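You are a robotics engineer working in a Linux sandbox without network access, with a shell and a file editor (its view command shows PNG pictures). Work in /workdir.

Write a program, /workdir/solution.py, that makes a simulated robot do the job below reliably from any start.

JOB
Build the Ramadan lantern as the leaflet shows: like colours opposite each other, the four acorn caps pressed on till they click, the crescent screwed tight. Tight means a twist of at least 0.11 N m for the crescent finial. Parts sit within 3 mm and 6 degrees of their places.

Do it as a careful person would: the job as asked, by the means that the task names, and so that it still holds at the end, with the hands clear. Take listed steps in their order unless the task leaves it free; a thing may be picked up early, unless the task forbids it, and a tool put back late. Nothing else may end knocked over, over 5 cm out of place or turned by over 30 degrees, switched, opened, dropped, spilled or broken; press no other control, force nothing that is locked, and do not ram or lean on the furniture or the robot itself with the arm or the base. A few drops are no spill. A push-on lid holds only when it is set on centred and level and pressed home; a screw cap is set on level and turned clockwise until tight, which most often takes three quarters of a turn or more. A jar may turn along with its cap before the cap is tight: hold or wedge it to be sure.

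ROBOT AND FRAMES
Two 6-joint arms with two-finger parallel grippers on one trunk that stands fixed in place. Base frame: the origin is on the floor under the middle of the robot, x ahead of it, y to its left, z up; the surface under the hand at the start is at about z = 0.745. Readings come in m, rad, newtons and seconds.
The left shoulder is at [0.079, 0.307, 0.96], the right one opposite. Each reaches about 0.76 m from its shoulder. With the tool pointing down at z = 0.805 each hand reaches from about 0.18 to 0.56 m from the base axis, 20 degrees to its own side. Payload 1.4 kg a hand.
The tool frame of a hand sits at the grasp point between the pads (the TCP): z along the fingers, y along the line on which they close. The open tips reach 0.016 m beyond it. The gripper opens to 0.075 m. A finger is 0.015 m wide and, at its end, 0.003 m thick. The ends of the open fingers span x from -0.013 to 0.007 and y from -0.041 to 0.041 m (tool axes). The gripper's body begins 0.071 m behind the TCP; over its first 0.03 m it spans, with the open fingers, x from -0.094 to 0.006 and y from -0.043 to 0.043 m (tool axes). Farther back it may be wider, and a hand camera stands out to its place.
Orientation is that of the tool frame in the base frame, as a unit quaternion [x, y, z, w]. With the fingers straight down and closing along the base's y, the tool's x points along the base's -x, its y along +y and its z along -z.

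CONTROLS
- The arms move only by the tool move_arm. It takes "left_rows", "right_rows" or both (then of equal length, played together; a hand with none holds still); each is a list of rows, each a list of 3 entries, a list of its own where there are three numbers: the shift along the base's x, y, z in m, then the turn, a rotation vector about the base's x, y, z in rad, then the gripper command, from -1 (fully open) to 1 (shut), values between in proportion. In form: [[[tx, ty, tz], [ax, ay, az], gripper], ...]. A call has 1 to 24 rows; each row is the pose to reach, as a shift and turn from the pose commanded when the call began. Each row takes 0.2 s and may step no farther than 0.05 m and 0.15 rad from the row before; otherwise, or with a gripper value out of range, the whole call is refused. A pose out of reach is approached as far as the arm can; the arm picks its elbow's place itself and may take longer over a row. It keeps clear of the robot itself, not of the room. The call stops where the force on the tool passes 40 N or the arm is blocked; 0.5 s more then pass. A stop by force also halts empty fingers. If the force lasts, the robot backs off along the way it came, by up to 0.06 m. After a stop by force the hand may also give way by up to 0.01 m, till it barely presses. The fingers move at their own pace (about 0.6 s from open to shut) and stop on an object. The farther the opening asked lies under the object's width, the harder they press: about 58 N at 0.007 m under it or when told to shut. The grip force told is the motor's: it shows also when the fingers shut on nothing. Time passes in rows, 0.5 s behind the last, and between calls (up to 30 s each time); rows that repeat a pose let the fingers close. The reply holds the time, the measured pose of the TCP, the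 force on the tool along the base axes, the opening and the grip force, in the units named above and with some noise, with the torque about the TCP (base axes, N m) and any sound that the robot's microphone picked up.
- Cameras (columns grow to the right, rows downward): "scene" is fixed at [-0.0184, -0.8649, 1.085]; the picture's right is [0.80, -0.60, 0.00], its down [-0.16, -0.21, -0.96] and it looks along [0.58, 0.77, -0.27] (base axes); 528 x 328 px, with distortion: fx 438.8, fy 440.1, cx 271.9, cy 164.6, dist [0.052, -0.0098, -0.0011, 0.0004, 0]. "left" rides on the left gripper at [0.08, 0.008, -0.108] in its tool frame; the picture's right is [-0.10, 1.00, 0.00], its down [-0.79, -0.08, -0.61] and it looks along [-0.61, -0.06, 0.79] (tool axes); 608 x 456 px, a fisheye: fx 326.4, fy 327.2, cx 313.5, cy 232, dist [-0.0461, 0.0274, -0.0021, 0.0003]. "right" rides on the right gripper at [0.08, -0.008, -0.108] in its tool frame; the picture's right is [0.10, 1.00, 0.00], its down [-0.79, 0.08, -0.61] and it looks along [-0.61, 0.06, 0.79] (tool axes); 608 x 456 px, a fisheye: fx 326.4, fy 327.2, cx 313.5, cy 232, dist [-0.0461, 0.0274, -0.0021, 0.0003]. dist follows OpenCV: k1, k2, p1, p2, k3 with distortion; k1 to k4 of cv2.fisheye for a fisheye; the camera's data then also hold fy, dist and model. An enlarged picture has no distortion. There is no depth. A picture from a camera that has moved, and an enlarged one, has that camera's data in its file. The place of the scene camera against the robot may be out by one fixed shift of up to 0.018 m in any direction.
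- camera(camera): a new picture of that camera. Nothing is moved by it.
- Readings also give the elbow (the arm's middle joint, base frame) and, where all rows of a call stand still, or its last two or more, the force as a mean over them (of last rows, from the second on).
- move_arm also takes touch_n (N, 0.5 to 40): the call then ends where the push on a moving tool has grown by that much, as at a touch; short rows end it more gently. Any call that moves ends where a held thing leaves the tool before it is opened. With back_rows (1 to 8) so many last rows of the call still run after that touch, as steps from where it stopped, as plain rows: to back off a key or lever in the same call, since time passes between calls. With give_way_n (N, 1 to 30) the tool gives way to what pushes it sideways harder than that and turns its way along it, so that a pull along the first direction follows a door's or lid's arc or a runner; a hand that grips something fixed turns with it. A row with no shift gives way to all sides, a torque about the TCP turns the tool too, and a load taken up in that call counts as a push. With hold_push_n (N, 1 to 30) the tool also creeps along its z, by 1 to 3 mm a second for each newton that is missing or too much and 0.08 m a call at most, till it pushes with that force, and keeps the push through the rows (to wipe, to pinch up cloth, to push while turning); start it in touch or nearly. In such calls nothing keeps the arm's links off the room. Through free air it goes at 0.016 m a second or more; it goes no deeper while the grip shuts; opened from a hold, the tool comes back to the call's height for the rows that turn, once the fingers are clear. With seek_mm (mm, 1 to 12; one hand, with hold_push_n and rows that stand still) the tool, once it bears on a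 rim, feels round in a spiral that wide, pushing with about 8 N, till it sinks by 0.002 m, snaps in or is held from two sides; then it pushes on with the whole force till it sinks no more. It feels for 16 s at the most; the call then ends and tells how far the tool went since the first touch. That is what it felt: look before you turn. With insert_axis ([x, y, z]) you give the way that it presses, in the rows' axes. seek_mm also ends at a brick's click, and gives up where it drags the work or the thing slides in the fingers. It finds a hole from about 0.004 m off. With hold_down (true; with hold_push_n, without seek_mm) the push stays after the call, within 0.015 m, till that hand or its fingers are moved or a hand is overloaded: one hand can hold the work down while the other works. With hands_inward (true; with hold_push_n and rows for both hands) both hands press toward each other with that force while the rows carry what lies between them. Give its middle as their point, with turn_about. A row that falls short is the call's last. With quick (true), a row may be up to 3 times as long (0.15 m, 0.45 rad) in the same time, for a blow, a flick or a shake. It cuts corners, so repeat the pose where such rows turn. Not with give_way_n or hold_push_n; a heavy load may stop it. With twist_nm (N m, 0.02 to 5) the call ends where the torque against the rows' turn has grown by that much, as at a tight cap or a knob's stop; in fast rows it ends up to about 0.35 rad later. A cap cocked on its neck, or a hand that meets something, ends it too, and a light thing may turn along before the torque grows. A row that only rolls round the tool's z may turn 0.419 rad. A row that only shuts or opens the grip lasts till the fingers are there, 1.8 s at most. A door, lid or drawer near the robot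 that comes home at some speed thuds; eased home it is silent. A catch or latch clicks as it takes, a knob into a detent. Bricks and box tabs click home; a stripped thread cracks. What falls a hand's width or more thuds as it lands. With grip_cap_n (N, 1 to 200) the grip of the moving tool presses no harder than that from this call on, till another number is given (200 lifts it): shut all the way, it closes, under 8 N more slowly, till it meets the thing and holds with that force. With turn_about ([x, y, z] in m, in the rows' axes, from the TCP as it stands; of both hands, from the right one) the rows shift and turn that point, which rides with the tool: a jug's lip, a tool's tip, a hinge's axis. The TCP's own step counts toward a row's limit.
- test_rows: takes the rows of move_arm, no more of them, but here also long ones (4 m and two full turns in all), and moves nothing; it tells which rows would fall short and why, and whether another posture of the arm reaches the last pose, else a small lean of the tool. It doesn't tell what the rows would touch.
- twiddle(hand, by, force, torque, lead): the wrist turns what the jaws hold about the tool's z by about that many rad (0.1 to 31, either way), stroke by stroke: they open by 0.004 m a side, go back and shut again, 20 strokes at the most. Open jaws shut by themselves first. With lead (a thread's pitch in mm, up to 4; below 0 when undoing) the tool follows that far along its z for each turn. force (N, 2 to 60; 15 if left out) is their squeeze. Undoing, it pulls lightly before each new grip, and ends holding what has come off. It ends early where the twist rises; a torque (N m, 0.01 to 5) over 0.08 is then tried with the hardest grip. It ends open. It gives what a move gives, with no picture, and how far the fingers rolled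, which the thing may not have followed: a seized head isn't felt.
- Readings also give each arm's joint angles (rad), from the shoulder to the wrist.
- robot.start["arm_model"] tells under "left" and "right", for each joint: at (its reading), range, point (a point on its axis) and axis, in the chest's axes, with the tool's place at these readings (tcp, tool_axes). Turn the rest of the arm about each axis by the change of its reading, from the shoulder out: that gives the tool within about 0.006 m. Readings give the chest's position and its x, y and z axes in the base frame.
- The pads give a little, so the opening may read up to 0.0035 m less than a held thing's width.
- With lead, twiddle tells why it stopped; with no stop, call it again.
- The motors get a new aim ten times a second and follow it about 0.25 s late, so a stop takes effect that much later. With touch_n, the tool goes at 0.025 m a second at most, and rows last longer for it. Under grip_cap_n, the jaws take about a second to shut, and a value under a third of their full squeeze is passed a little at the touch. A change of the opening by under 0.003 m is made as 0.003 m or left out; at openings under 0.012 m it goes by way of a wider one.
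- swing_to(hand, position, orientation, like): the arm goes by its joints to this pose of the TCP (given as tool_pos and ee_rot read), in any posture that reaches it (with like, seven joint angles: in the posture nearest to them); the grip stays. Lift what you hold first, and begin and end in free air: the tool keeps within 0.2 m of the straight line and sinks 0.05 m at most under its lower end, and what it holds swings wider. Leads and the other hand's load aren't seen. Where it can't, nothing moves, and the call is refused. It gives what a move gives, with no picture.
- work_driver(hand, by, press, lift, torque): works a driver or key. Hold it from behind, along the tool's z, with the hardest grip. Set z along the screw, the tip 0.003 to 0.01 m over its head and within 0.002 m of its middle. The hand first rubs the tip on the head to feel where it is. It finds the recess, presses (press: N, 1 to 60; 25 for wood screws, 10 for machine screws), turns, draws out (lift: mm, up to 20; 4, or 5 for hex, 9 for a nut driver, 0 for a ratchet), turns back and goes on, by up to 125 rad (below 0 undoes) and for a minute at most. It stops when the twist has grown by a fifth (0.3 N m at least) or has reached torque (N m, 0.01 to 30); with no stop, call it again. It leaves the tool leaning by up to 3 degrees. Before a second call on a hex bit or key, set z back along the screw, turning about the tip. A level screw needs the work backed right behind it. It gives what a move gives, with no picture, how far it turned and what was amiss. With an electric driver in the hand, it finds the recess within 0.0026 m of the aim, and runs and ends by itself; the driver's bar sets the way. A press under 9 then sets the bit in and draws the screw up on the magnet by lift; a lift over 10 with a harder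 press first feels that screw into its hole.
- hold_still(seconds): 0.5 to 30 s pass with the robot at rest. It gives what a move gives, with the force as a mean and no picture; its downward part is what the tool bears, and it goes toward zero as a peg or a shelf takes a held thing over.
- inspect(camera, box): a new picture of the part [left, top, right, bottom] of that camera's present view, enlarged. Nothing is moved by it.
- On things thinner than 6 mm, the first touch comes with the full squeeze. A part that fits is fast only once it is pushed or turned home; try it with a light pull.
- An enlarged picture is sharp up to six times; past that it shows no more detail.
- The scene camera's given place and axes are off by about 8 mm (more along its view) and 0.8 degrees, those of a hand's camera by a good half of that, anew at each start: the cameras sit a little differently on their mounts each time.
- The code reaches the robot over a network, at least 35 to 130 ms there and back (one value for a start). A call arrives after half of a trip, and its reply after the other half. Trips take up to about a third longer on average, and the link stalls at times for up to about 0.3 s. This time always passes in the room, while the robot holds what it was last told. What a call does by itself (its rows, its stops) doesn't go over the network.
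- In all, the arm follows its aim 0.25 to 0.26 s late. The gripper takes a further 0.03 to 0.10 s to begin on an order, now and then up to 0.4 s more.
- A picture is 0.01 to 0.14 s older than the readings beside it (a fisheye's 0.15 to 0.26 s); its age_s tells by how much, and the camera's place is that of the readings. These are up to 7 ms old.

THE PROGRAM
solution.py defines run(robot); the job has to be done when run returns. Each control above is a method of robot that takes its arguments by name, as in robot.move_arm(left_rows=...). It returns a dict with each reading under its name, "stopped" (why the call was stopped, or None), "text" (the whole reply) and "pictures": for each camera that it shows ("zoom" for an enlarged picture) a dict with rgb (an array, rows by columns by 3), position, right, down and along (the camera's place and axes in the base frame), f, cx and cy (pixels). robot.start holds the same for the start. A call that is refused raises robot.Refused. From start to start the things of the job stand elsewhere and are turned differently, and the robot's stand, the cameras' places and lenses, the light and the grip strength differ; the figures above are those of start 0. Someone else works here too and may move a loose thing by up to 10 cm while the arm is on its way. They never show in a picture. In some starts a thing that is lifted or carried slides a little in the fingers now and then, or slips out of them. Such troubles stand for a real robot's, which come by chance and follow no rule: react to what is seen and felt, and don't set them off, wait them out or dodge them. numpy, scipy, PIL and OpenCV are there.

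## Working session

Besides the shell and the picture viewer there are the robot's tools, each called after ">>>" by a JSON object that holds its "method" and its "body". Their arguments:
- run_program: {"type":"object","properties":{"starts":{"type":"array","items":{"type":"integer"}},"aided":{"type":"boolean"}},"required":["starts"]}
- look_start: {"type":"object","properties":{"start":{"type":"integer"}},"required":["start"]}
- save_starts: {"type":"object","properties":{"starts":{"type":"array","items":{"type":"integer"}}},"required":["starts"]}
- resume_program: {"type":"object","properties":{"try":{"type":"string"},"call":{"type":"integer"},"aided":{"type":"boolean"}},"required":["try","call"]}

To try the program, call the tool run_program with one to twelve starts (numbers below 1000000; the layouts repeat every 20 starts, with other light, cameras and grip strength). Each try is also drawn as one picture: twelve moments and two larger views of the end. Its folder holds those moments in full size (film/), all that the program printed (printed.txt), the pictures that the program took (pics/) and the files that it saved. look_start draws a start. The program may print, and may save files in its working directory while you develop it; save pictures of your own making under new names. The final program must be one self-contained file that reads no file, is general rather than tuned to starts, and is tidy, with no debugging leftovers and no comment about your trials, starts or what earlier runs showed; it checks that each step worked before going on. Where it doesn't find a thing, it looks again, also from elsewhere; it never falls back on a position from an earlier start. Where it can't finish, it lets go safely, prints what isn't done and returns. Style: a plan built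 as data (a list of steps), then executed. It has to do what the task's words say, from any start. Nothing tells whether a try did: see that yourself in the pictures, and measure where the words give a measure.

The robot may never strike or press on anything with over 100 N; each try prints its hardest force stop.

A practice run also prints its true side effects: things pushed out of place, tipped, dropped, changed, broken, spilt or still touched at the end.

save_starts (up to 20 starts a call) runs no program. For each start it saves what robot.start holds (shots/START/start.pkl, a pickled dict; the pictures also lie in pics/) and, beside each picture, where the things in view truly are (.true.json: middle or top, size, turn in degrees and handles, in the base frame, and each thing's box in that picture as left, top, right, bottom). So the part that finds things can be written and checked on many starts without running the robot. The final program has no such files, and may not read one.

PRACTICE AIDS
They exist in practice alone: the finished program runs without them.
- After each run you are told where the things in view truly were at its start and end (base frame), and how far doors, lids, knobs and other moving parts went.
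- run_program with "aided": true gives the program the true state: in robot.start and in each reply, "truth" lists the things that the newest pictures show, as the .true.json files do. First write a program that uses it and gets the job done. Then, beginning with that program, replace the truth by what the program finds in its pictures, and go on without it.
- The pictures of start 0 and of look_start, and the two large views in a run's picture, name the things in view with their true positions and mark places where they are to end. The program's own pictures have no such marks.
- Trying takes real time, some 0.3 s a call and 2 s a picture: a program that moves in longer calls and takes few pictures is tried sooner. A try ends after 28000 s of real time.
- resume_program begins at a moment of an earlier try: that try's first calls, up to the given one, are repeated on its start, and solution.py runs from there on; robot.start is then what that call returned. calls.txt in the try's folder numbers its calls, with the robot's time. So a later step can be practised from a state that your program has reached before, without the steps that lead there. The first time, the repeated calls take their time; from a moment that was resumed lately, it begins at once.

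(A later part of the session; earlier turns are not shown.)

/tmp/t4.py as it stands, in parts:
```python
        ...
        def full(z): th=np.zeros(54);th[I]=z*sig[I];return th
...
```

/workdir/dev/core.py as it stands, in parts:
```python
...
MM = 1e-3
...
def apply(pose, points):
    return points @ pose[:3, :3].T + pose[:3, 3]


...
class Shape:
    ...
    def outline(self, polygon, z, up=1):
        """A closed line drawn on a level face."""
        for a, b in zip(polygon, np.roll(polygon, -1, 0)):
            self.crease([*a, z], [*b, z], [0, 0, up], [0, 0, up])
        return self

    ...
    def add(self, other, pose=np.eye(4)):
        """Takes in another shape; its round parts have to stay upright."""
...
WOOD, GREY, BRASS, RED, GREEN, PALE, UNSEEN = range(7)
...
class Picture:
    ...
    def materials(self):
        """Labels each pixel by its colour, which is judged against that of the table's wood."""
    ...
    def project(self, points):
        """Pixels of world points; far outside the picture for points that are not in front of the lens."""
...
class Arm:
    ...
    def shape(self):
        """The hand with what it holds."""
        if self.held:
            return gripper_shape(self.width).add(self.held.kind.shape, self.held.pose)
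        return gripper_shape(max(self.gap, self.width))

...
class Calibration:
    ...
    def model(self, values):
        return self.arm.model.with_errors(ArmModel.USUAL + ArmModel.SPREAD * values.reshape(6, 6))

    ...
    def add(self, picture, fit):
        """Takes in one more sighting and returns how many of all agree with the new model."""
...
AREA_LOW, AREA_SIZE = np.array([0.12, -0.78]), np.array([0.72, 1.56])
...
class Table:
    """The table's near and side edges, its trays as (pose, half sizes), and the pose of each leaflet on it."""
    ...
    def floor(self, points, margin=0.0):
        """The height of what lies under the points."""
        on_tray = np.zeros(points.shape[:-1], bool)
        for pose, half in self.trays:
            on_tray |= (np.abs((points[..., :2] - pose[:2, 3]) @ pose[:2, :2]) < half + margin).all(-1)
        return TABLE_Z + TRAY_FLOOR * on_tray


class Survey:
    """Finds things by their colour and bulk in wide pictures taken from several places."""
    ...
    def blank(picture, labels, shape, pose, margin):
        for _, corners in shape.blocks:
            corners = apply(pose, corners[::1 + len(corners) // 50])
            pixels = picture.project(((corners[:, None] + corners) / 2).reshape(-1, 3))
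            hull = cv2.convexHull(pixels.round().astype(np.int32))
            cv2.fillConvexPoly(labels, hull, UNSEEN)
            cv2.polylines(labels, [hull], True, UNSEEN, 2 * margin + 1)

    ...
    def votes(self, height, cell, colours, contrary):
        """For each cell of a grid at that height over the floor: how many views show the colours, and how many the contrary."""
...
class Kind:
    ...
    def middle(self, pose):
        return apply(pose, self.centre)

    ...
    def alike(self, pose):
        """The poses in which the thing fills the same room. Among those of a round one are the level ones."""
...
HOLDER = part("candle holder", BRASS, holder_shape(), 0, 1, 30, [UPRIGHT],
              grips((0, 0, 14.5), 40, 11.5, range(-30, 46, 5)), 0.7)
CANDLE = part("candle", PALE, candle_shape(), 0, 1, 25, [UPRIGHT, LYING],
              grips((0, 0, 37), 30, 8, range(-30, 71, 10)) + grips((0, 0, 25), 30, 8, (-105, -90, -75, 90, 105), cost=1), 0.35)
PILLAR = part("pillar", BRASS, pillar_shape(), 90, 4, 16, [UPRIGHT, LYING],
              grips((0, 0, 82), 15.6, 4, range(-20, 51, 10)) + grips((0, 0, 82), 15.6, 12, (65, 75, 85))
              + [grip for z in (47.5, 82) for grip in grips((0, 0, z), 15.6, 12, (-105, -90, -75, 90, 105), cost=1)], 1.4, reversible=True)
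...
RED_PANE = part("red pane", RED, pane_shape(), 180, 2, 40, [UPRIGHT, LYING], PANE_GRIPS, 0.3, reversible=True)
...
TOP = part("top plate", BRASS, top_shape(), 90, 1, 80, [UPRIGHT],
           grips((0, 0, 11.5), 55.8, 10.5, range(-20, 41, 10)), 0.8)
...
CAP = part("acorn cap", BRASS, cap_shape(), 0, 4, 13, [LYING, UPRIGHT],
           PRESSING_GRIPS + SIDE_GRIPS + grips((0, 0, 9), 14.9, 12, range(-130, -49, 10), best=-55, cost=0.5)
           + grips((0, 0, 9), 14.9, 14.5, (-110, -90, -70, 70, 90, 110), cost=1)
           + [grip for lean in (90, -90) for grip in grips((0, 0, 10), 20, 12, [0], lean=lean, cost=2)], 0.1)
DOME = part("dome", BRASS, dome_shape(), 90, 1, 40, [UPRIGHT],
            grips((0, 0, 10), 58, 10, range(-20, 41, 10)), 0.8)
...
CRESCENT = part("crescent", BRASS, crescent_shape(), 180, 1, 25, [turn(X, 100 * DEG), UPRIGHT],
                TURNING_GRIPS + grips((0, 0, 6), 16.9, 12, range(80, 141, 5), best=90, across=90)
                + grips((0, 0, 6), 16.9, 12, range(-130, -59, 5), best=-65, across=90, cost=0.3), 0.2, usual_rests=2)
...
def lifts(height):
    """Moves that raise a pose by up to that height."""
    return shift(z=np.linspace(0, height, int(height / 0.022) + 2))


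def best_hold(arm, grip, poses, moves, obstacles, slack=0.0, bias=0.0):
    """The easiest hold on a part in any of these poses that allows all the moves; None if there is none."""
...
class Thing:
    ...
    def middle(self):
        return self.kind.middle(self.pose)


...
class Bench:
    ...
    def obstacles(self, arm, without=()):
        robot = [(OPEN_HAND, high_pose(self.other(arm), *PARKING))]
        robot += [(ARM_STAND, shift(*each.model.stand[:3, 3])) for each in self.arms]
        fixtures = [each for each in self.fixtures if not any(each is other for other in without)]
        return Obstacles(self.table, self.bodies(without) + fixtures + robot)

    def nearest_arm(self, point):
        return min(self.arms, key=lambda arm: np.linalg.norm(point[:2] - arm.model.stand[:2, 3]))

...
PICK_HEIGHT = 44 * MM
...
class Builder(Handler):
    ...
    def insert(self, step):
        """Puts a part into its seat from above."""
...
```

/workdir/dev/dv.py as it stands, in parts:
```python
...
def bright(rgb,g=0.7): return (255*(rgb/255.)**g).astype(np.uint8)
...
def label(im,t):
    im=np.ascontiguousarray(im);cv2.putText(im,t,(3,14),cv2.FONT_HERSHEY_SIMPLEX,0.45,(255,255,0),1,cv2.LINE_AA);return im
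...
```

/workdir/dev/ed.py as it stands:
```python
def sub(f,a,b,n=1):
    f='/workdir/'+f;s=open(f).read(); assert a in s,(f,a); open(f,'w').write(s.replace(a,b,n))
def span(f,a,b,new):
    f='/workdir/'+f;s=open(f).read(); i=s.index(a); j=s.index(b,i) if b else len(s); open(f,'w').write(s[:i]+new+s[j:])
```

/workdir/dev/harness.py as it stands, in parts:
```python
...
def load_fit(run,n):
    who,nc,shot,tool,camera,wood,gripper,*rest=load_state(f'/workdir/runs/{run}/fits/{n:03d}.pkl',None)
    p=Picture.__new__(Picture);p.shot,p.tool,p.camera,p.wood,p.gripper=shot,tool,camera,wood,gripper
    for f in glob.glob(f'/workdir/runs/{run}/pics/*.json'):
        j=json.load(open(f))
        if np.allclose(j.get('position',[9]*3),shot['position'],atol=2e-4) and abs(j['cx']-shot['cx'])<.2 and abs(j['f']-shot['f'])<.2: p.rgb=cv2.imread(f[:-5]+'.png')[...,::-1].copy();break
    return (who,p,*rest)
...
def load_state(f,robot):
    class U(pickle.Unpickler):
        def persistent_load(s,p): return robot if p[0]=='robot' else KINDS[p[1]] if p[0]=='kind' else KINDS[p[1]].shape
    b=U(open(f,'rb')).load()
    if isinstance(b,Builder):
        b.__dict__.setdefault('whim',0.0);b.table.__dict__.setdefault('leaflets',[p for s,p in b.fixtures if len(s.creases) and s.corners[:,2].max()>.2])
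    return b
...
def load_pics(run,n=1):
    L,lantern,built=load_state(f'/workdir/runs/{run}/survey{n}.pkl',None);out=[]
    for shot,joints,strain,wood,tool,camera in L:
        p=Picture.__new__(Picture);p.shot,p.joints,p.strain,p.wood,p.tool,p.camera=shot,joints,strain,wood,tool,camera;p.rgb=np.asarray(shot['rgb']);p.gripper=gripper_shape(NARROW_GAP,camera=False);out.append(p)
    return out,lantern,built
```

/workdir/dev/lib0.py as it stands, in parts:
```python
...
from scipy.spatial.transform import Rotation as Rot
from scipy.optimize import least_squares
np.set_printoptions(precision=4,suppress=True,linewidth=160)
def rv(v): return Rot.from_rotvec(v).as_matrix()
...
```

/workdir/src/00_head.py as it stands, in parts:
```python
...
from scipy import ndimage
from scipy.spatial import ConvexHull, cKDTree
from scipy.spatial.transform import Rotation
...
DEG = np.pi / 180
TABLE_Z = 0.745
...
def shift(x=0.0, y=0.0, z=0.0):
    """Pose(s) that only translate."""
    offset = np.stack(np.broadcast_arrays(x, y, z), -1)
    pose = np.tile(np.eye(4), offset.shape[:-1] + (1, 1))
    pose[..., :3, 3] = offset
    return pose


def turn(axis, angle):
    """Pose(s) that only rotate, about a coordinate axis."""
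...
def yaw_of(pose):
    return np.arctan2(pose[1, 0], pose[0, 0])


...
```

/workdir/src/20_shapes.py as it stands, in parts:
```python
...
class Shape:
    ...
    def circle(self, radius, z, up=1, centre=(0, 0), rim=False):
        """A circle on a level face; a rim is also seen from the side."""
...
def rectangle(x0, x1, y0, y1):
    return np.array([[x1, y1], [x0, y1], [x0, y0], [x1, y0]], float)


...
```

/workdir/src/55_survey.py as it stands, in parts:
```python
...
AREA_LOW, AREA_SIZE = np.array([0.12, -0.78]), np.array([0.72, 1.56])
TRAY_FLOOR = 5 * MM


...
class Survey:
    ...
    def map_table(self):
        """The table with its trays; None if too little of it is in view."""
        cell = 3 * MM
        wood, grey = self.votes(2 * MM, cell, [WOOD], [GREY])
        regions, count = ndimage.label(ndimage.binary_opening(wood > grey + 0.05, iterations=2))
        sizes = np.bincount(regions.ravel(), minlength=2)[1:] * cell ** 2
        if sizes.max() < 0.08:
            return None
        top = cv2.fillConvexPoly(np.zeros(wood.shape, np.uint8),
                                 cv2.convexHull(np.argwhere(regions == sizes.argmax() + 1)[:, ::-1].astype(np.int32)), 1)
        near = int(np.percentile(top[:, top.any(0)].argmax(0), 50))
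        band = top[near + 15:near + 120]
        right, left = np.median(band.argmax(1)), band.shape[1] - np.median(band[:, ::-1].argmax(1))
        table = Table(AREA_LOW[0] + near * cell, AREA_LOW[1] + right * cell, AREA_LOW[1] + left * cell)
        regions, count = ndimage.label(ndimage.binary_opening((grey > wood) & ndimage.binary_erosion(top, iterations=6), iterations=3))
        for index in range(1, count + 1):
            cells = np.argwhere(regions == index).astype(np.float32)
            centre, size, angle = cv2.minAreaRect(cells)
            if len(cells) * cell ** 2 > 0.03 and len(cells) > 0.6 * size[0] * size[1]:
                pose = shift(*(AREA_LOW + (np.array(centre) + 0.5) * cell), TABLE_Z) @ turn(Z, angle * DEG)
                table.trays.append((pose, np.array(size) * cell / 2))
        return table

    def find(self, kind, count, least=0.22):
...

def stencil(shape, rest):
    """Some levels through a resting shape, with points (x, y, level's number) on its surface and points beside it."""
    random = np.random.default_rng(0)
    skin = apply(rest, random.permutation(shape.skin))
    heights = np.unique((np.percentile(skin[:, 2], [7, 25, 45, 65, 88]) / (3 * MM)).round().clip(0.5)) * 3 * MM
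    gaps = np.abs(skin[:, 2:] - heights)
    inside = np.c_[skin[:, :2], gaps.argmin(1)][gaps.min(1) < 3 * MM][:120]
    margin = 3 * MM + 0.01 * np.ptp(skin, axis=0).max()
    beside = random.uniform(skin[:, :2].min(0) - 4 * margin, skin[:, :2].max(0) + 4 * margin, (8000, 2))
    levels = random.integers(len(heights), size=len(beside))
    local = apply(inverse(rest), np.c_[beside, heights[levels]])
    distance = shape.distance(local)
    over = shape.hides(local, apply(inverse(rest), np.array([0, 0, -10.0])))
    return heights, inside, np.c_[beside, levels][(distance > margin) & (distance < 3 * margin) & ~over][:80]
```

View /tmp/m.png

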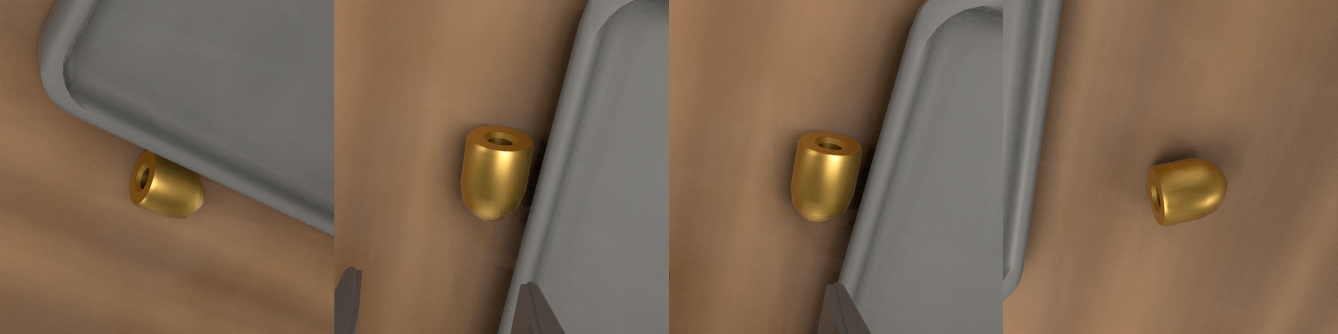

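```bash
cd /workdir && export OMP_NUM_THREADS=1 OPENBLAS_NUM_THREADS=1 && cat > /tmp/a.py <<'E'
import sys; sys.path.insert(0,'/workdir/dev')
from harness import *
def rimdraw(p,trays):
    im=bright(p.rgb).copy()
    for pose,h in trays:
        for inset,z,c in ((0,0,(255,0,0)),(0,11,(0,255,0)),(9,11,(0,255,255)),(9,5,(0,0,255))):
            C=rectangle(-h[0]+inset*MM,h[0]-inset*MM,-h[1]+inset*MM,h[1]-inset*MM)
            L=np.vstack([np.linspace(a,b,300) for a,b in zip(C,np.roll(C,-1,0))])
            W=apply(pose,np.c_[L,np.full(len(L),z*MM)])
            ok=((W-p.camera[:3,3])@p.camera[:3,2])>0.05
            for u in p.project(W[ok]):
                if 0<=u[0]<im.shape[1] and 0<=u[1]<im.shape[0]: cv2.circle(im,tuple(int(x) for x in u),1,c,-1)
    return im
if __name__=='__main__':
    b=load_state('/workdir/runs/031_start37/state16.pkl',None)
    ims=[]
    for n in (172,178,181,183):
        who,p,*rest=load_fit('031_start37',n)
        ims.append(rimdraw(p,b.table.trays))
    cv2.imwrite('/tmp/m.png',cv2.resize(np.hstack(ims),None,fx=.55,fy=.55,interpolation=cv2.INTER_AREA)[...,::-1])
E
python3 /tmp/a.py; sed -n 258,286p src/20_shapes.py
```

```text
PEG = Shape().slab(ring(4, 12), 0, 27)
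RACK = Shape().slab(rectangle(-26, 26, 2, 14), 0, 16).slab(rectangle(-26, 26, -14, -2), 0, 16)
LEAFLET_PROP = Shape().block([(x, y, z) for x, z in ((-8, 0), (190, 0), (135, 270)) for y in (-220, 220)])


EMPTY, FULL_GAP = 1 * MM, 75 * MM
FINGER_SECTIONS = ((16, -6, 3), (-2, -22, 6), (-24, -42, 11), (-42, -62, 19), (-54, -94, 22), (-63, -94, 22))


def finger_shape(side):
    """One finger with its pad at y = 0, from the sections (z, far edge in x, thickness)."""
    shape = Shape()
    for low, high in ((0, 3), (2, 4), (3, 6)):
        shape.block([(x, side * y, z) for z, far, thick in FINGER_SECTIONS[low:high] for x in (6, far) for y in (0, thick)])
    return shape


def palm_shape():
    """The finger rail, the motor, the wrist and the camera on its bracket."""
    shape = Shape().slab(rectangle(-94, 6, -43, 43), -88, -63).slab(ring(33, 12) + (-44, 0), -200, -88)
    shape.slab(rectangle(-20, 75, -25, 25), -135, -108)
    return shape.slab(rectangle(60, 112, -30, 30), -145, -93)


FINGERS = {side: finger_shape(side) for side in (1, -1)}
PALM = palm_shape()
```

View /tmp/m.png

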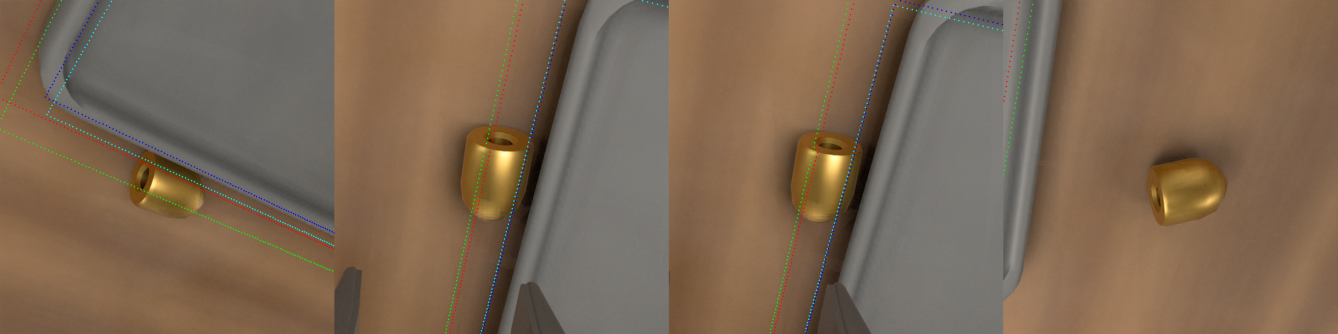

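```bash
cd /workdir && export OMP_NUM_THREADS=1 OPENBLAS_NUM_THREADS=1 && cat > /tmp/b.py <<'E'
import sys; sys.path.insert(0,'/workdir/dev')
from harness import *
r=sys.argv[1]
pics,lantern,built=load_pics(r,1)
b=load_state(f'/workdir/runs/{r}/state01.pkl',None)
s=Survey(pics);s2=Survey(pics,Table());
s3=Survey.__new__(Survey);s3.pictures=pics;s3.table=Table();s3.labels=[p.materials.copy() for p in pics]
for p,l in zip(pics,s3.labels): s3.blank(p,l,p.gripper,p.tool,9)
ims=[];cell=.0015
for h in (2,10):
    w,g=s3.votes(h*MM,cell,[WOOD],[GREY])
    im=np.dstack([w/(w+g+.3),g/(w+g+.3),g/(w+g+.3)]);im=(im*255).astype(np.uint8).copy()
    for pose,hh in b.table.trays:
        C=apply(pose,np.c_[rectangle(-hh[0],hh[0],-hh[1],hh[1]),np.zeros(4)])[:,:2]
        cv2.polylines(im,[(((C-AREA_LOW)/cell-.5)[:,::-1]*8).astype(np.int32)],True,(255,255,0),1,cv2.LINE_AA,3)
    ims.append(im[60:400,200:960])
cv2.imwrite('/tmp/m.png',cv2.resize(np.vstack(ims),None,fx=1.5,fy=1.5)[...,::-1])
E
python3 /tmp/b.py 031_start37
```

```text
(no output)
```

View /tmp/m.png

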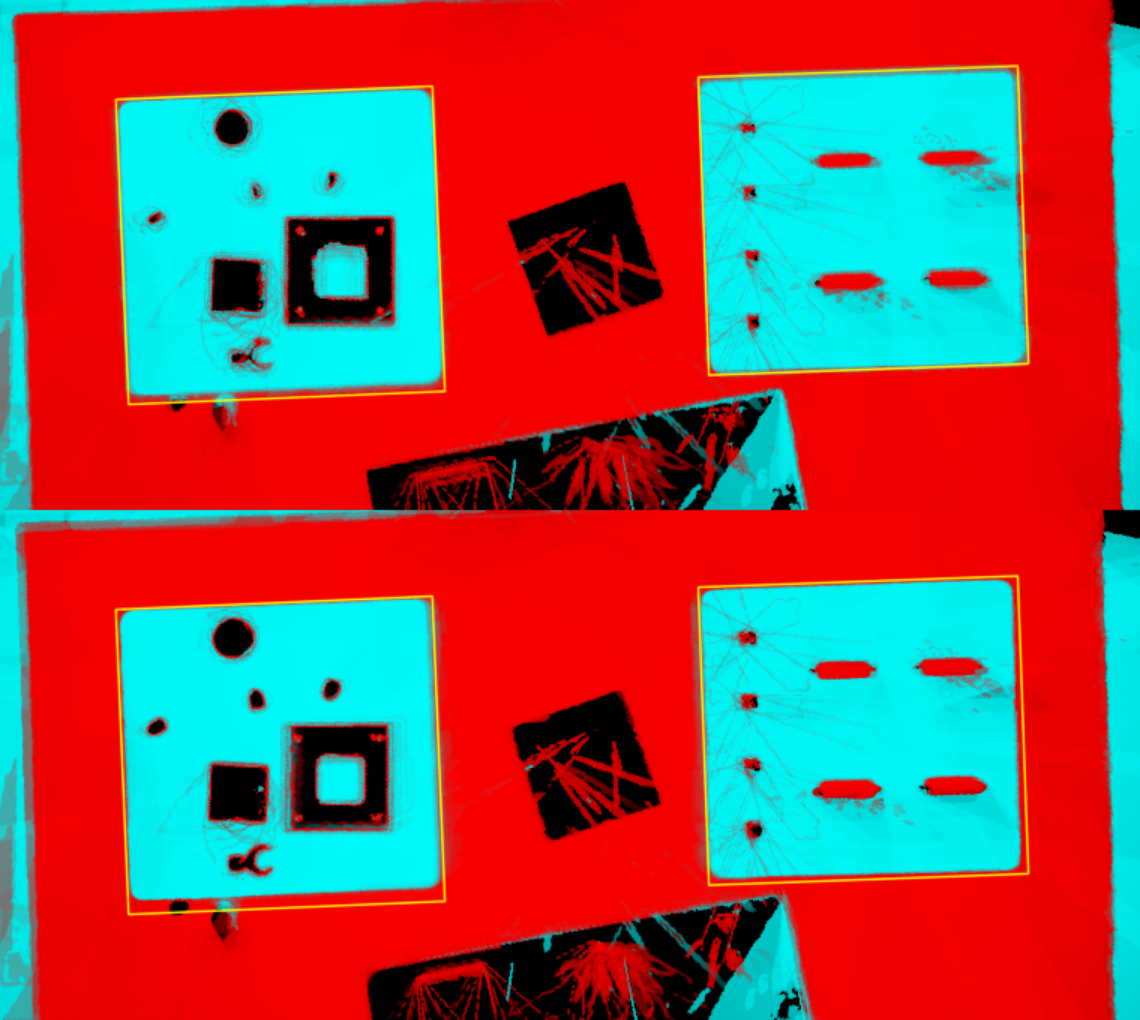

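```bash
cd /workdir && export OMP_NUM_THREADS=1 OPENBLAS_NUM_THREADS=1 && cat > /tmp/e.py <<'E'
from ed import *
span('src/55_survey.py','        regions, count = ndimage.label(ndimage.binary_opening((grey > wood)','        return table\n','''        wood, grey = self.votes(TRAY_RIM, cell, [WOOD], [GREY])
        regions, count = ndimage.label(ndimage.binary_opening((grey > 2 * wood) & ndimage.binary_erosion(top, iterations=6), iterations=3))
        for index in range(1, count + 1):
            region = ndimage.binary_fill_holes(regions == index)
            if region.sum() * cell ** 2 > 0.03:
                pose, half = fit_rectangle(AREA_LOW + (np.argwhere(region & ~ndimage.binary_erosion(region)) + 0.5) * cell)
                if region.sum() * cell ** 2 > 2.4 * half.prod():
                    table.trays.append((pose, half + cell / 2))
''')
sub('src/55_survey.py','TRAY_FLOOR = 5 * MM\n','TRAY_FLOOR, TRAY_RIM = 5 * MM, 10 * MM\n')
sub('src/55_survey.py','def stencil(shape, rest):','''def fit_rectangle(outline):
    """The pose on the table and the half sizes of the rectangle on which most of these points lie."""
    def misses(values):
        return (np.abs((outline - values[:2]) @ turn(Z, values[4])[:2, :2]) - values[2:4]).max(1)

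    centre, size, angle = cv2.minAreaRect(outline.astype(np.float32))
    values = least_squares(misses, np.r_[centre, np.array(size) / 2, angle * DEG], loss="cauchy", f_scale=2 * MM).x
    return shift(*values[:2], TABLE_Z) @ turn(Z, values[4]), values[2:4]


def stencil(shape, rest):''')
sub('src/00_head.py','from scipy.spatial import ConvexHull','from scipy.optimize import least_squares\nfrom scipy.spatial import ConvexHull')
E
cat dev/ed.py; PYTHONPATH=dev python3 /tmp/e.py; python3 build.py; sed -n 88,112p src/55_survey.py
cat > /tmp/c.py <<'E'
import sys; sys.path.insert(0,'/workdir/dev'); sys.path.insert(0,'/tmp')
from harness import *
from a import rimdraw
for r in sorted(glob.glob('/workdir/runs/031_start*')):
    r=r.split('/')[-1]
    pics,lantern,built=load_pics(r,1)
    t=Survey(pics).table
    print(r[-2:],[ (np.round(p[:2,3]*1e3).tolist(),float(round(np.degrees(yaw_of(p)),1)),np.round(2*h*1e3).tolist()) for p,h in t.trays])
    if r[-2:]=='37':
        ims=[]
        for n in (172,178,181,183):
            who,p,*rest=load_fit('031_start37',n)
            ims.append(rimdraw(p,t.trays))
        cv2.imwrite('/tmp/m.png',cv2.resize(np.hstack(ims),None,fx=.55,fy=.55,interpolation=cv2.INTER_AREA)[...,::-1])
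E
python3 /tmp/c.py
```

```text
def sub(f,a,b,n=1):
    f='/workdir/'+f;s=open(f).read(); assert a in s,(f,a); open(f,'w').write(s.replace(a,b,n))
def span(f,a,b,new):
    f='/workdir/'+f;s=open(f).read(); i=s.index(a); j=s.index(b,i) if b else len(s); open(f,'w').write(s[:i]+new+s[j:])
        sizes = np.bincount(regions.ravel(), minlength=2)[1:] * cell ** 2
        if sizes.max() < 0.08:
            return None
        top = cv2.fillConvexPoly(np.zeros(wood.shape, np.uint8),
                                 cv2.convexHull(np.argwhere(regions == sizes.argmax() + 1)[:, ::-1].astype(np.int32)), 1)
        near = int(np.percentile(top[:, top.any(0)].argmax(0), 50))
        band = top[near + 15:near + 120]
        right, left = np.median(band.argmax(1)), band.shape[1] - np.median(band[:, ::-1].argmax(1))
        table = Table(AREA_LOW[0] + near * cell, AREA_LOW[1] + right * cell, AREA_LOW[1] + left * cell)
        wood, grey = self.votes(TRAY_RIM, cell, [WOOD], [GREY])
        regions, count = ndimage.label(ndimage.binary_opening((grey > 2 * wood) & ndimage.binary_erosion(top, iterations=6), iterations=3))
        for index in range(1, count + 1):
            region = ndimage.binary_fill_holes(regions == index)
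            if region.sum() * cell ** 2 > 0.03:
                pose, half = fit_rectangle(AREA_LOW + (np.argwhere(region & ~ndimage.binary_erosion(region)) + 0.5) * cell)
                if region.sum() * cell ** 2 > 2.4 * half.prod():
                    table.trays.append((pose, half + cell / 2))
        return table

    def find(self, kind, count, least=0.22):
        """The likeliest places of a kind of thing, best first, as (score, pose)."""
        found = []
        for rest in kind.rests if count > 0 else ():
            heights, inside, outside = stencil(kind.shape, rest)
            reach = np.linalg.norm(inside[:, :2], axis=1).max()
23 [([387.0, 233.0], 88.8, [311.0, 289.0]), ([390.0, -362.0], 0.7, [290.0, 310.0])]
25 [([448.0, -363.0], 4.3, [291.0, 311.0]), ([459.0, 228.0], 88.9, [310.0, 288.0])]
30 [([469.0, -250.0], 87.4, [310.0, 289.0]), ([496.0, 369.0], 85.4, [312.0, 289.0])]
31 [([489.0, -167.0], 89.9, [308.0, 288.0]), ([491.0, 417.0], 0.7, [290.0, 310.0])]
33 [([397.0, -152.0], 1.8, [289.0, 308.0]), ([396.0, 423.0], 1.3, [290.0, 312.0])]
34 [([386.0, -204.0], 2.0, [289.0, 309.0]), ([394.0, 370.0], -0.1, [291.0, 309.0])]
35 [([433.0, -261.0], 88.3, [310.0, 289.0]), ([440.0, 314.0], 89.0, [312.0, 289.0])]
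36 [([377.0, -232.0], 6.1, [290.0, 310.0]), ([400.0, 360.0], 88.6, [311.0, 290.0])]
37 [([429.0, 381.0], 1.7, [289.0, 310.0]), ([450.0, -200.0], 2.3, [289.0, 309.0])]
38 [([425.0, -382.0], 0.7, [289.0, 309.0]), ([450.0, 216.0], 87.0, [311.0, 289.0])]
39 [([447.0, -180.0], 3.7, [289.0, 310.0]), ([446.0, 434.0], 90.7, [311.0, 290.0])]
40 [([426.0, -375.0], 90.0, [311.0, 288.0]), ([435.0, 216.0], 90.0, [312.0, 288.0])]
```

View /tmp/m.png

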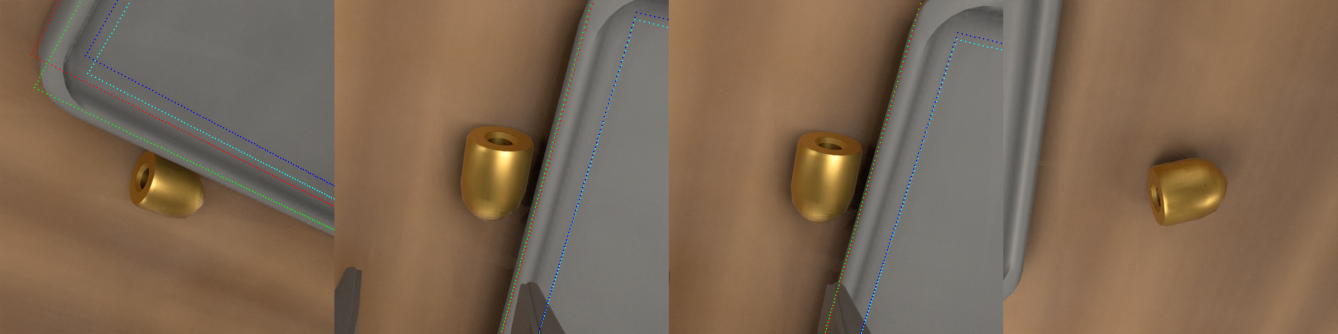

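```bash
cd /workdir && export OMP_NUM_THREADS=1 OPENBLAS_NUM_THREADS=1 && ls -d runs/030_* | tr '\n' ' '; cat > /tmp/d.py <<'E'
import sys; sys.path.insert(0,'/workdir/dev')
from harness import *
seen=set()
for r in sorted(glob.glob('/workdir/runs/031_start*'))+sorted(glob.glob('/workdir/runs/030_start??')):
    n=int(r[-2:])%20
    if n in seen or not os.path.exists(r+'/state01.pkl'): continue
    seen.add(n)
    b=load_state(r+'/state01.pkl',None)
    out=[]
    for t in b.loose:
        d=np.linalg.norm(t.middle[:2]-b.nearest_arm(t.middle).model.stand[:2,3])
        if d>.52: out.append('%s %.2f%s'%(t.kind.name.split()[-1],d,'' if b.table.floor(t.middle)>.748 else '*'))
    print(n,out)
b=load_state('/workdir/runs/031_start30/state16.pkl',None)
b.loose=[];b.built=[];b.fixtures=[];b.table=Table(.2,-.8,.8);b.lantern=shift(.35,.5,TABLE_Z)
arm=b.arms[0];obs=b.obstacles(arm)
def best_room(kind,pose,grips):
    H=[best_hold(arm,g,kind.alike(pose),lifts(PICK_HEIGHT),obs) for g in grips]
    H=[h for h in H if h]
    return min([h.cost+h.grip.cost for h in H],default=np.inf)
for kind in (CAP,CRESCENT,CANDLE,HOLDER,DOME,TOP,PILLAR,RED_PANE):
    print(kind.name)
    for d in (.54,.58,.61,.64,.67,.70):
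        place=np.r_[arm.model.stand[:2,3]+[d,0],TABLE_Z]
        row=[best_room(kind,shift(*place)@turn(Z,y*DEG)@kind.rests[0],kind.grips) for y in np.arange(0,360 if kind in(CAP,CRESCENT) else max(1,np.degrees(kind.period)),30 if kind in(CAP,CRESCENT,RED_PANE) else 15)]
        print('  %.2f'%d,' '.join('%4.1f'%c for c in row))
E
python3 /tmp/d.py
```

```text
runs/030_start21 runs/030_start21b runs/030_start22 runs/030_start22b runs/030_start23 runs/030_start23b runs/030_start24 runs/030_start24b runs/030_start26 runs/030_start26b runs/030_start27 runs/030_start27b runs/030_start28 runs/030_start28b runs/030_start29 runs/030_start29b runs/030_start30 runs/030_start30b runs/030_start32 runs/030_start32b runs/030_start33 runs/030_start33b runs/030_start35 runs/030_start35b 3 []
5 ['pillar 0.53', 'cap 0.54']
10 ['pane 0.53', 'pillar 0.53', 'cap 0.60*']
11 ['plate 0.54', 'dome 0.54', 'pane 0.54', 'pillar 0.53']
13 []
14 []
15 []
16 []
17 ['candle 0.56*', 'cap 0.55']
18 ['pillar 0.52']
19 []
0 ['cap 0.54*']
1 []
2 ['plate 0.52', 'pane 0.53', 'cap 0.53']
4 []
6 []
7 []
8 []
9 ['cap 0.52*']
12 []
acorn cap
  0.54  2.7  1.3  1.1  1.1  1.1  1.4  2.7  0.8  1.2  1.2  1.3  1.0
  0.58  2.8  2.2  1.3  1.3  1.4  2.2  2.8  1.1  1.4  1.3  1.4  1.2
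  0.61  inf  4.9  1.7  1.4  1.7  5.2  inf  4.5  1.7  1.6  1.7  4.8
  0.64  inf  inf  inf  1.8  inf  inf  inf  inf  inf  1.8  inf  inf
  0.67  inf  inf  inf  inf  inf  inf  inf  inf  inf  inf  inf  inf
  0.70  inf  inf  inf  inf  inf  inf  inf  inf  inf  inf  inf  inf
crescent
  0.54  inf  1.0  0.9  0.8  0.9  1.1  inf  0.9  0.8  0.8  0.9  1.0
  0.58  inf  1.7  1.0  0.9  1.0  1.8  inf  inf  1.0  0.9  1.0  inf
  0.61  inf  inf  1.2  1.0  1.2  inf  inf  inf  1.3  1.1  1.3  inf
  0.64  inf  inf  1.6  1.3  1.6  inf  inf  inf  inf  inf  inf  inf
  0.67  inf  inf  inf  inf  inf  inf  inf  inf  inf  inf  inf  inf
  0.70  inf  inf  inf  inf  inf  inf  inf  inf  inf  inf  inf  inf
candle
  0.54  0.7
  0.58  0.8
  0.61  0.9
  0.64  1.1
  0.67  1.3
  0.70  inf
candle holder
  0.54  0.7
  0.58  0.8
  0.61  0.9
  0.64  1.2
  0.67  inf
  0.70  inf
dome
  0.54  0.8  0.9  0.9  0.9  0.9  0.9
  0.58  1.0  1.0  1.1  1.3  1.1  1.0
  0.61  1.2  1.2  1.3  inf  1.3  1.2
  0.64  1.4  1.6  inf  inf  inf  1.6
  0.67  inf  inf  inf  inf  inf  inf
  0.70  inf  inf  inf  inf  inf  inf
top plate
  0.54  0.8  0.8  0.8  0.8  0.8  0.8
  0.58  0.9  0.9  1.0  1.2  1.0  0.9
  0.61  1.1  1.1  1.2  inf  1.2  1.1
  0.64  1.3  1.4  inf  inf  inf  1.4
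  0.67  inf  inf  inf  inf  inf  inf
  0.70  inf  inf  inf  inf  inf  inf
pillar
  0.54  0.7  0.8  0.8  0.9  0.8  0.7
  0.58  0.8  0.8  0.9  1.0  0.9  0.8
  0.61  0.9  0.9  1.0  1.2  1.0  0.9
  0.64  1.0  1.0  1.2  1.3  1.2  1.0
  0.67  1.1  1.1  1.2  inf  1.2  1.1
  0.70  1.2  1.2  1.6  inf  1.6  1.2
red pane
  0.54  0.7  0.8  1.0  inf  1.0  0.8
  0.58  0.8  0.9  inf  inf  inf  0.9
  0.61  0.9  1.2  inf  inf  inf  1.2
  0.64  inf  inf  inf  inf  inf  inf
  0.67  inf  inf  inf  inf  inf  inf
  0.70  inf  inf  inf  inf  inf  inf
```

```bash
cd /workdir && sed -n 358,411p runs/031_start31/log.txt | cut -c1-150
```

```text
 928.9      reach_down  n12 off [0.7, 0.8, -0.7, -0.1, 0.0, 0.2] z 131.9 F [1.1, -1.4, 0.2] w 28.0  
 930.1      set_gap     n2  off [1.1, 1.1, -0.6, 0.1, -0.1, 0.3] z 132.0 F [1.2, -2.3, -0.1] w 13.2  
 932.5      withdraw    n9  off [-0.2, 1.6, -1.5, 0.2, -0.0, 0.2] z 175.1 F [-4.5, 5.5, -2.7] w 13.2  
 932.5    fit127 check_hold cap q0.56 n43 s2.4 [0.8, -0.7, 0.5, 0.0, 0.0, 0.0] 0.56 0.67 0.63 0.62 0.28
 937.7  > carry tilt -0 head 47 room 0.27
 937.7    fit128 check_hold cap q0.76 n42 s2.4 [-4.1, -0.7, 6.4, 1.1, -16.3, -0.0] FAR 0.57 0.62 0.76 0.73 0.45
 937.7    fit129 sight_lantern lantern q0.63 n717 s1.5 [0.0, -0.0, 0.2, -0.2, -0.1, -0.1] 0.63 0.64
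 943.0      settle      n14 off [1.0, 0.2, -0.0, 0.0, -0.4, -0.1] z 150.5 F [0.5, 0.6, -0.2] w 13.2  W 0.43
 943.0    fit130 check_hold cap q0.65 n42 s0.2 [0.0, -0.0, -0.1, 0.0, 0.0, 0.0] 0.65 0.75 0.72 0.76 0.69
 943.0    fit131 sight_lantern lantern q0.64 n663 s2.4 [-0.7, 1.3, 0.8, -0.0, -0.0, 0.1] 0.64 0.65
 947.5      settle      n10 off [-0.4, -1.1, -0.8, 0.1, -0.1, -0.5] z 150.3 F [-6.0, 1.6, -1.1] w 13.2  W 0.35
 950.0      settle      n10 off [0.6, 1.1, -0.2, -0.0, 0.0, 0.1] z 150.9 F [2.7, -1.3, 0.3] w 13.2  W 0.13
 952.6      settle      n10 off [1.8, 1.5, -0.6, 0.1, -0.3, 0.1] z 150.5 F [8.0, -3.0, 0.3] w 13.2  W 0.47
 955.2      feel_down   n10 off [1.4, 2.7, -5.5, 0.6, -0.0, 0.0] z 138.1 F [1.1, 0.1, -0.2] w 13.2  
 957.0      release     n6  off [0.8, 0.8, 0.8, 0.1, -0.2, -0.0] z 138.9 F [-0.5, 1.3, -0.9] w 13.2  
 957.9      set_gap     n1  off [0.8, 0.9, 0.7, 0.1, -0.2, -0.0] z 138.8 F [-1.4, -0.2, 0.2] w 28.4  
 959.7      withdraw    n6  off [-0.1, 2.2, -2.7, 0.2, 0.4, 0.1] z 161.6 F [-5.8, 1.8, -1.7] w 28.4  
 962.5    fit132 <genexpr> cap q0.69 n67 s2.4 [3.3, 2.4, 2.2, -6.9, -15.9, -4.3] FAR 0.52 0.69
 962.5    fit133 examine cap q0.69 n67 s2.4 [3.3, 2.4, 2.2, -6.9, -15.9, -4.3] 
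 962.5    fit134 sight_lantern lantern q0.68 n423 s1.4 [0.3, -0.5, -0.2, -0.1, -0.0, -0.4] 0.68 0.68
 962.5 SAID While trying to press acorn cap 1 onto its rod: the acorn cap does not stay on its pin
 965.9    fit135 <genexpr> cap q0.63 n70 s4.0 [-0.1, -3.1, 1.9, -6.4, -3.1, -5.0] 0.63 0.71
 965.9    fit136 examine cap q0.71 n89 s4.2 [-0.9, -5.5, 0.3, -29.1, 10.8, -24.2] 
 965.9    fit137 sight_lantern lantern q0.69 n653 s1.2 [0.9, -0.1, -0.2, -0.0, -0.1, 0.4] 0.69 0.69
 970.2    fit138 <genexpr> cap q0.74 n88 s3.5 [-0.6, -2.9, -0.6, -21.6, 9.3, -27.4] FAR 0.61 0.74
 970.2    fit139 examine cap q0.74 n88 s3.5 [-0.6, -2.9, -0.6, -21.6, 9.3, -27.4] 
 970.2  > grasp acorn cap left at [0.43  0.086 0.867] tilt -40 head 85 cost 1.07
 976.0    fit140 grasp cap q0.75 n69 s2.1 [-1.7, -0.3, 0.7, -2.6, 13.3, 12.9] 0.75 0.80
 980.0      settle      n15 off [-0.5, 0.5, -0.4, 0.0, 0.1, -0.2] z 145.6 F [-3.8, 0.1, -0.9] w 28.4  
 982.9      reach_down  n12 off [1.4, 0.9, 0.6, -0.2, -0.2, -0.1] z 130.6 F [0.5, -0.1, -1.4] w 28.4  
 984.1      set_gap     n2  off [0.1, 0.7, 1.2, -0.4, 0.3, -0.1] z 131.2 F [-0.7, -0.5, 0.0] w 13.6  
 986.5      withdraw    n9  off [1.5, 1.6, -1.3, 0.3, -0.0, 0.1] z 172.7 F [-0.9, 0.4, 0.0] w 13.6  
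 986.5    fit141 check_hold cap q0.53 n49 s1.7 [0.9, 0.2, 0.3, 0.0, 0.1, 0.0] 0.53 0.56 0.63 0.62 0.49
 990.5  > carry tilt -0 head 47 room 0.26
 990.5    fit142 check_hold cap q0.76 n40 s2.8 [-2.5, -0.0, 3.3, -0.4, -19.9, 0.0] FAR 0.57 0.72 0.76 0.65 0.43
 990.5    fit143 sight_lantern lantern q0.64 n731 s1.8 [-0.6, -1.0, 0.2, -0.2, -0.1, -0.0] 0.64 0.64
 996.1      settle      n15 off [1.2, 1.7, 1.2, -0.1, -0.2, 0.3] z 149.5 F [-5.9, 1.0, -0.4] w 13.6  W 0.13
 996.1    fit144 check_hold cap q0.72 n38 s0.8 [0.1, -0.0, -0.3, 0.1, 0.2, 0.0] 0.72 0.71 0.75 0.77 0.00
 996.1    fit145 sight_lantern lantern q0.63 n654 s2.7 [-0.5, 1.6, 0.9, 0.0, -0.1, 0.1] 0.63 0.65
1000.4      settle      n10 off [1.1, 0.3, -0.8, 0.1, -0.0, 0.1] z 148.0 F [-4.3, 1.5, -1.0] w 13.6  W 0.25
1003.0      settle      n10 off [0.7, 1.2, -1.1, 0.1, -0.0, 0.1] z 147.6 F [0.5, -0.1, -0.3] w 13.6  W 0.45
1005.6      settle      n10 off [0.7, 1.4, -0.8, 0.1, 0.0, 0.2] z 147.9 F [0.4, 0.8, -0.9] w 13.6  W 0.39
1008.1      feel_down   n10 off [2.9, 1.9, -1.3, 0.4, -0.5, 0.2] z 139.9 F [3.5, -1.2, 1.6] w 13.6  
1009.7      release     n5  off [1.6, 0.2, 0.3, 0.0, -0.2, 0.0] z 140.2 F [4.2, -0.7, 0.5] w 13.6  
1010.7   ! move_arm None {'heard': 'thud'}
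1010.7      set_gap     n1  off [1.4, 0.1, 0.2, 0.0, -0.2, -0.1] z 140.2 F [1.6, -1.3, -0.4] w 27.6  
1012.5      withdraw    n6  off [-0.0, 1.0, 0.1, 0.1, -0.1, 0.0] z 166.2 F [-6.5, 1.4, -3.2] w 27.6  
1015.6    fit146 <genexpr> cap q0.30 n81 s1.3 [1.4, -1.7, -0.9, 0.7, -0.3, 0.0] 0.30 0.37
1015.6    fit147 examine cap q0.37 n58 s2.2 [-3.1, -3.0, -8.3, 5.1, 4.5, -3.9] 
1020.9    fit148 <genexpr> cap q0.43 n37 s2.7 [3.6, -0.4, -8.9, -14.4, -0.6, -0.8] FAR 0.21 0.43
1020.9    fit149 examine cap q0.43 n37 s2.7 [3.6, -0.4, -8.9, -14.4, -0.6, -0.8] 
1020.9 SAID While trying to press acorn cap 1 onto its rod: the acorn cap is not where it was
1092.9    fit150 examine lantern q0.72 n1119 s0.9 [1.3, -0.5, -0.3, -0.3, -0.1, 0.3] 
1092.9  stock [0.371 0.078] [('dome', 597, -255), ('crescent', 493, -214), ('cap', 393, 155), ('cap', 421, -187), ('cap', 437, -305), ('cap', 479, -24
```

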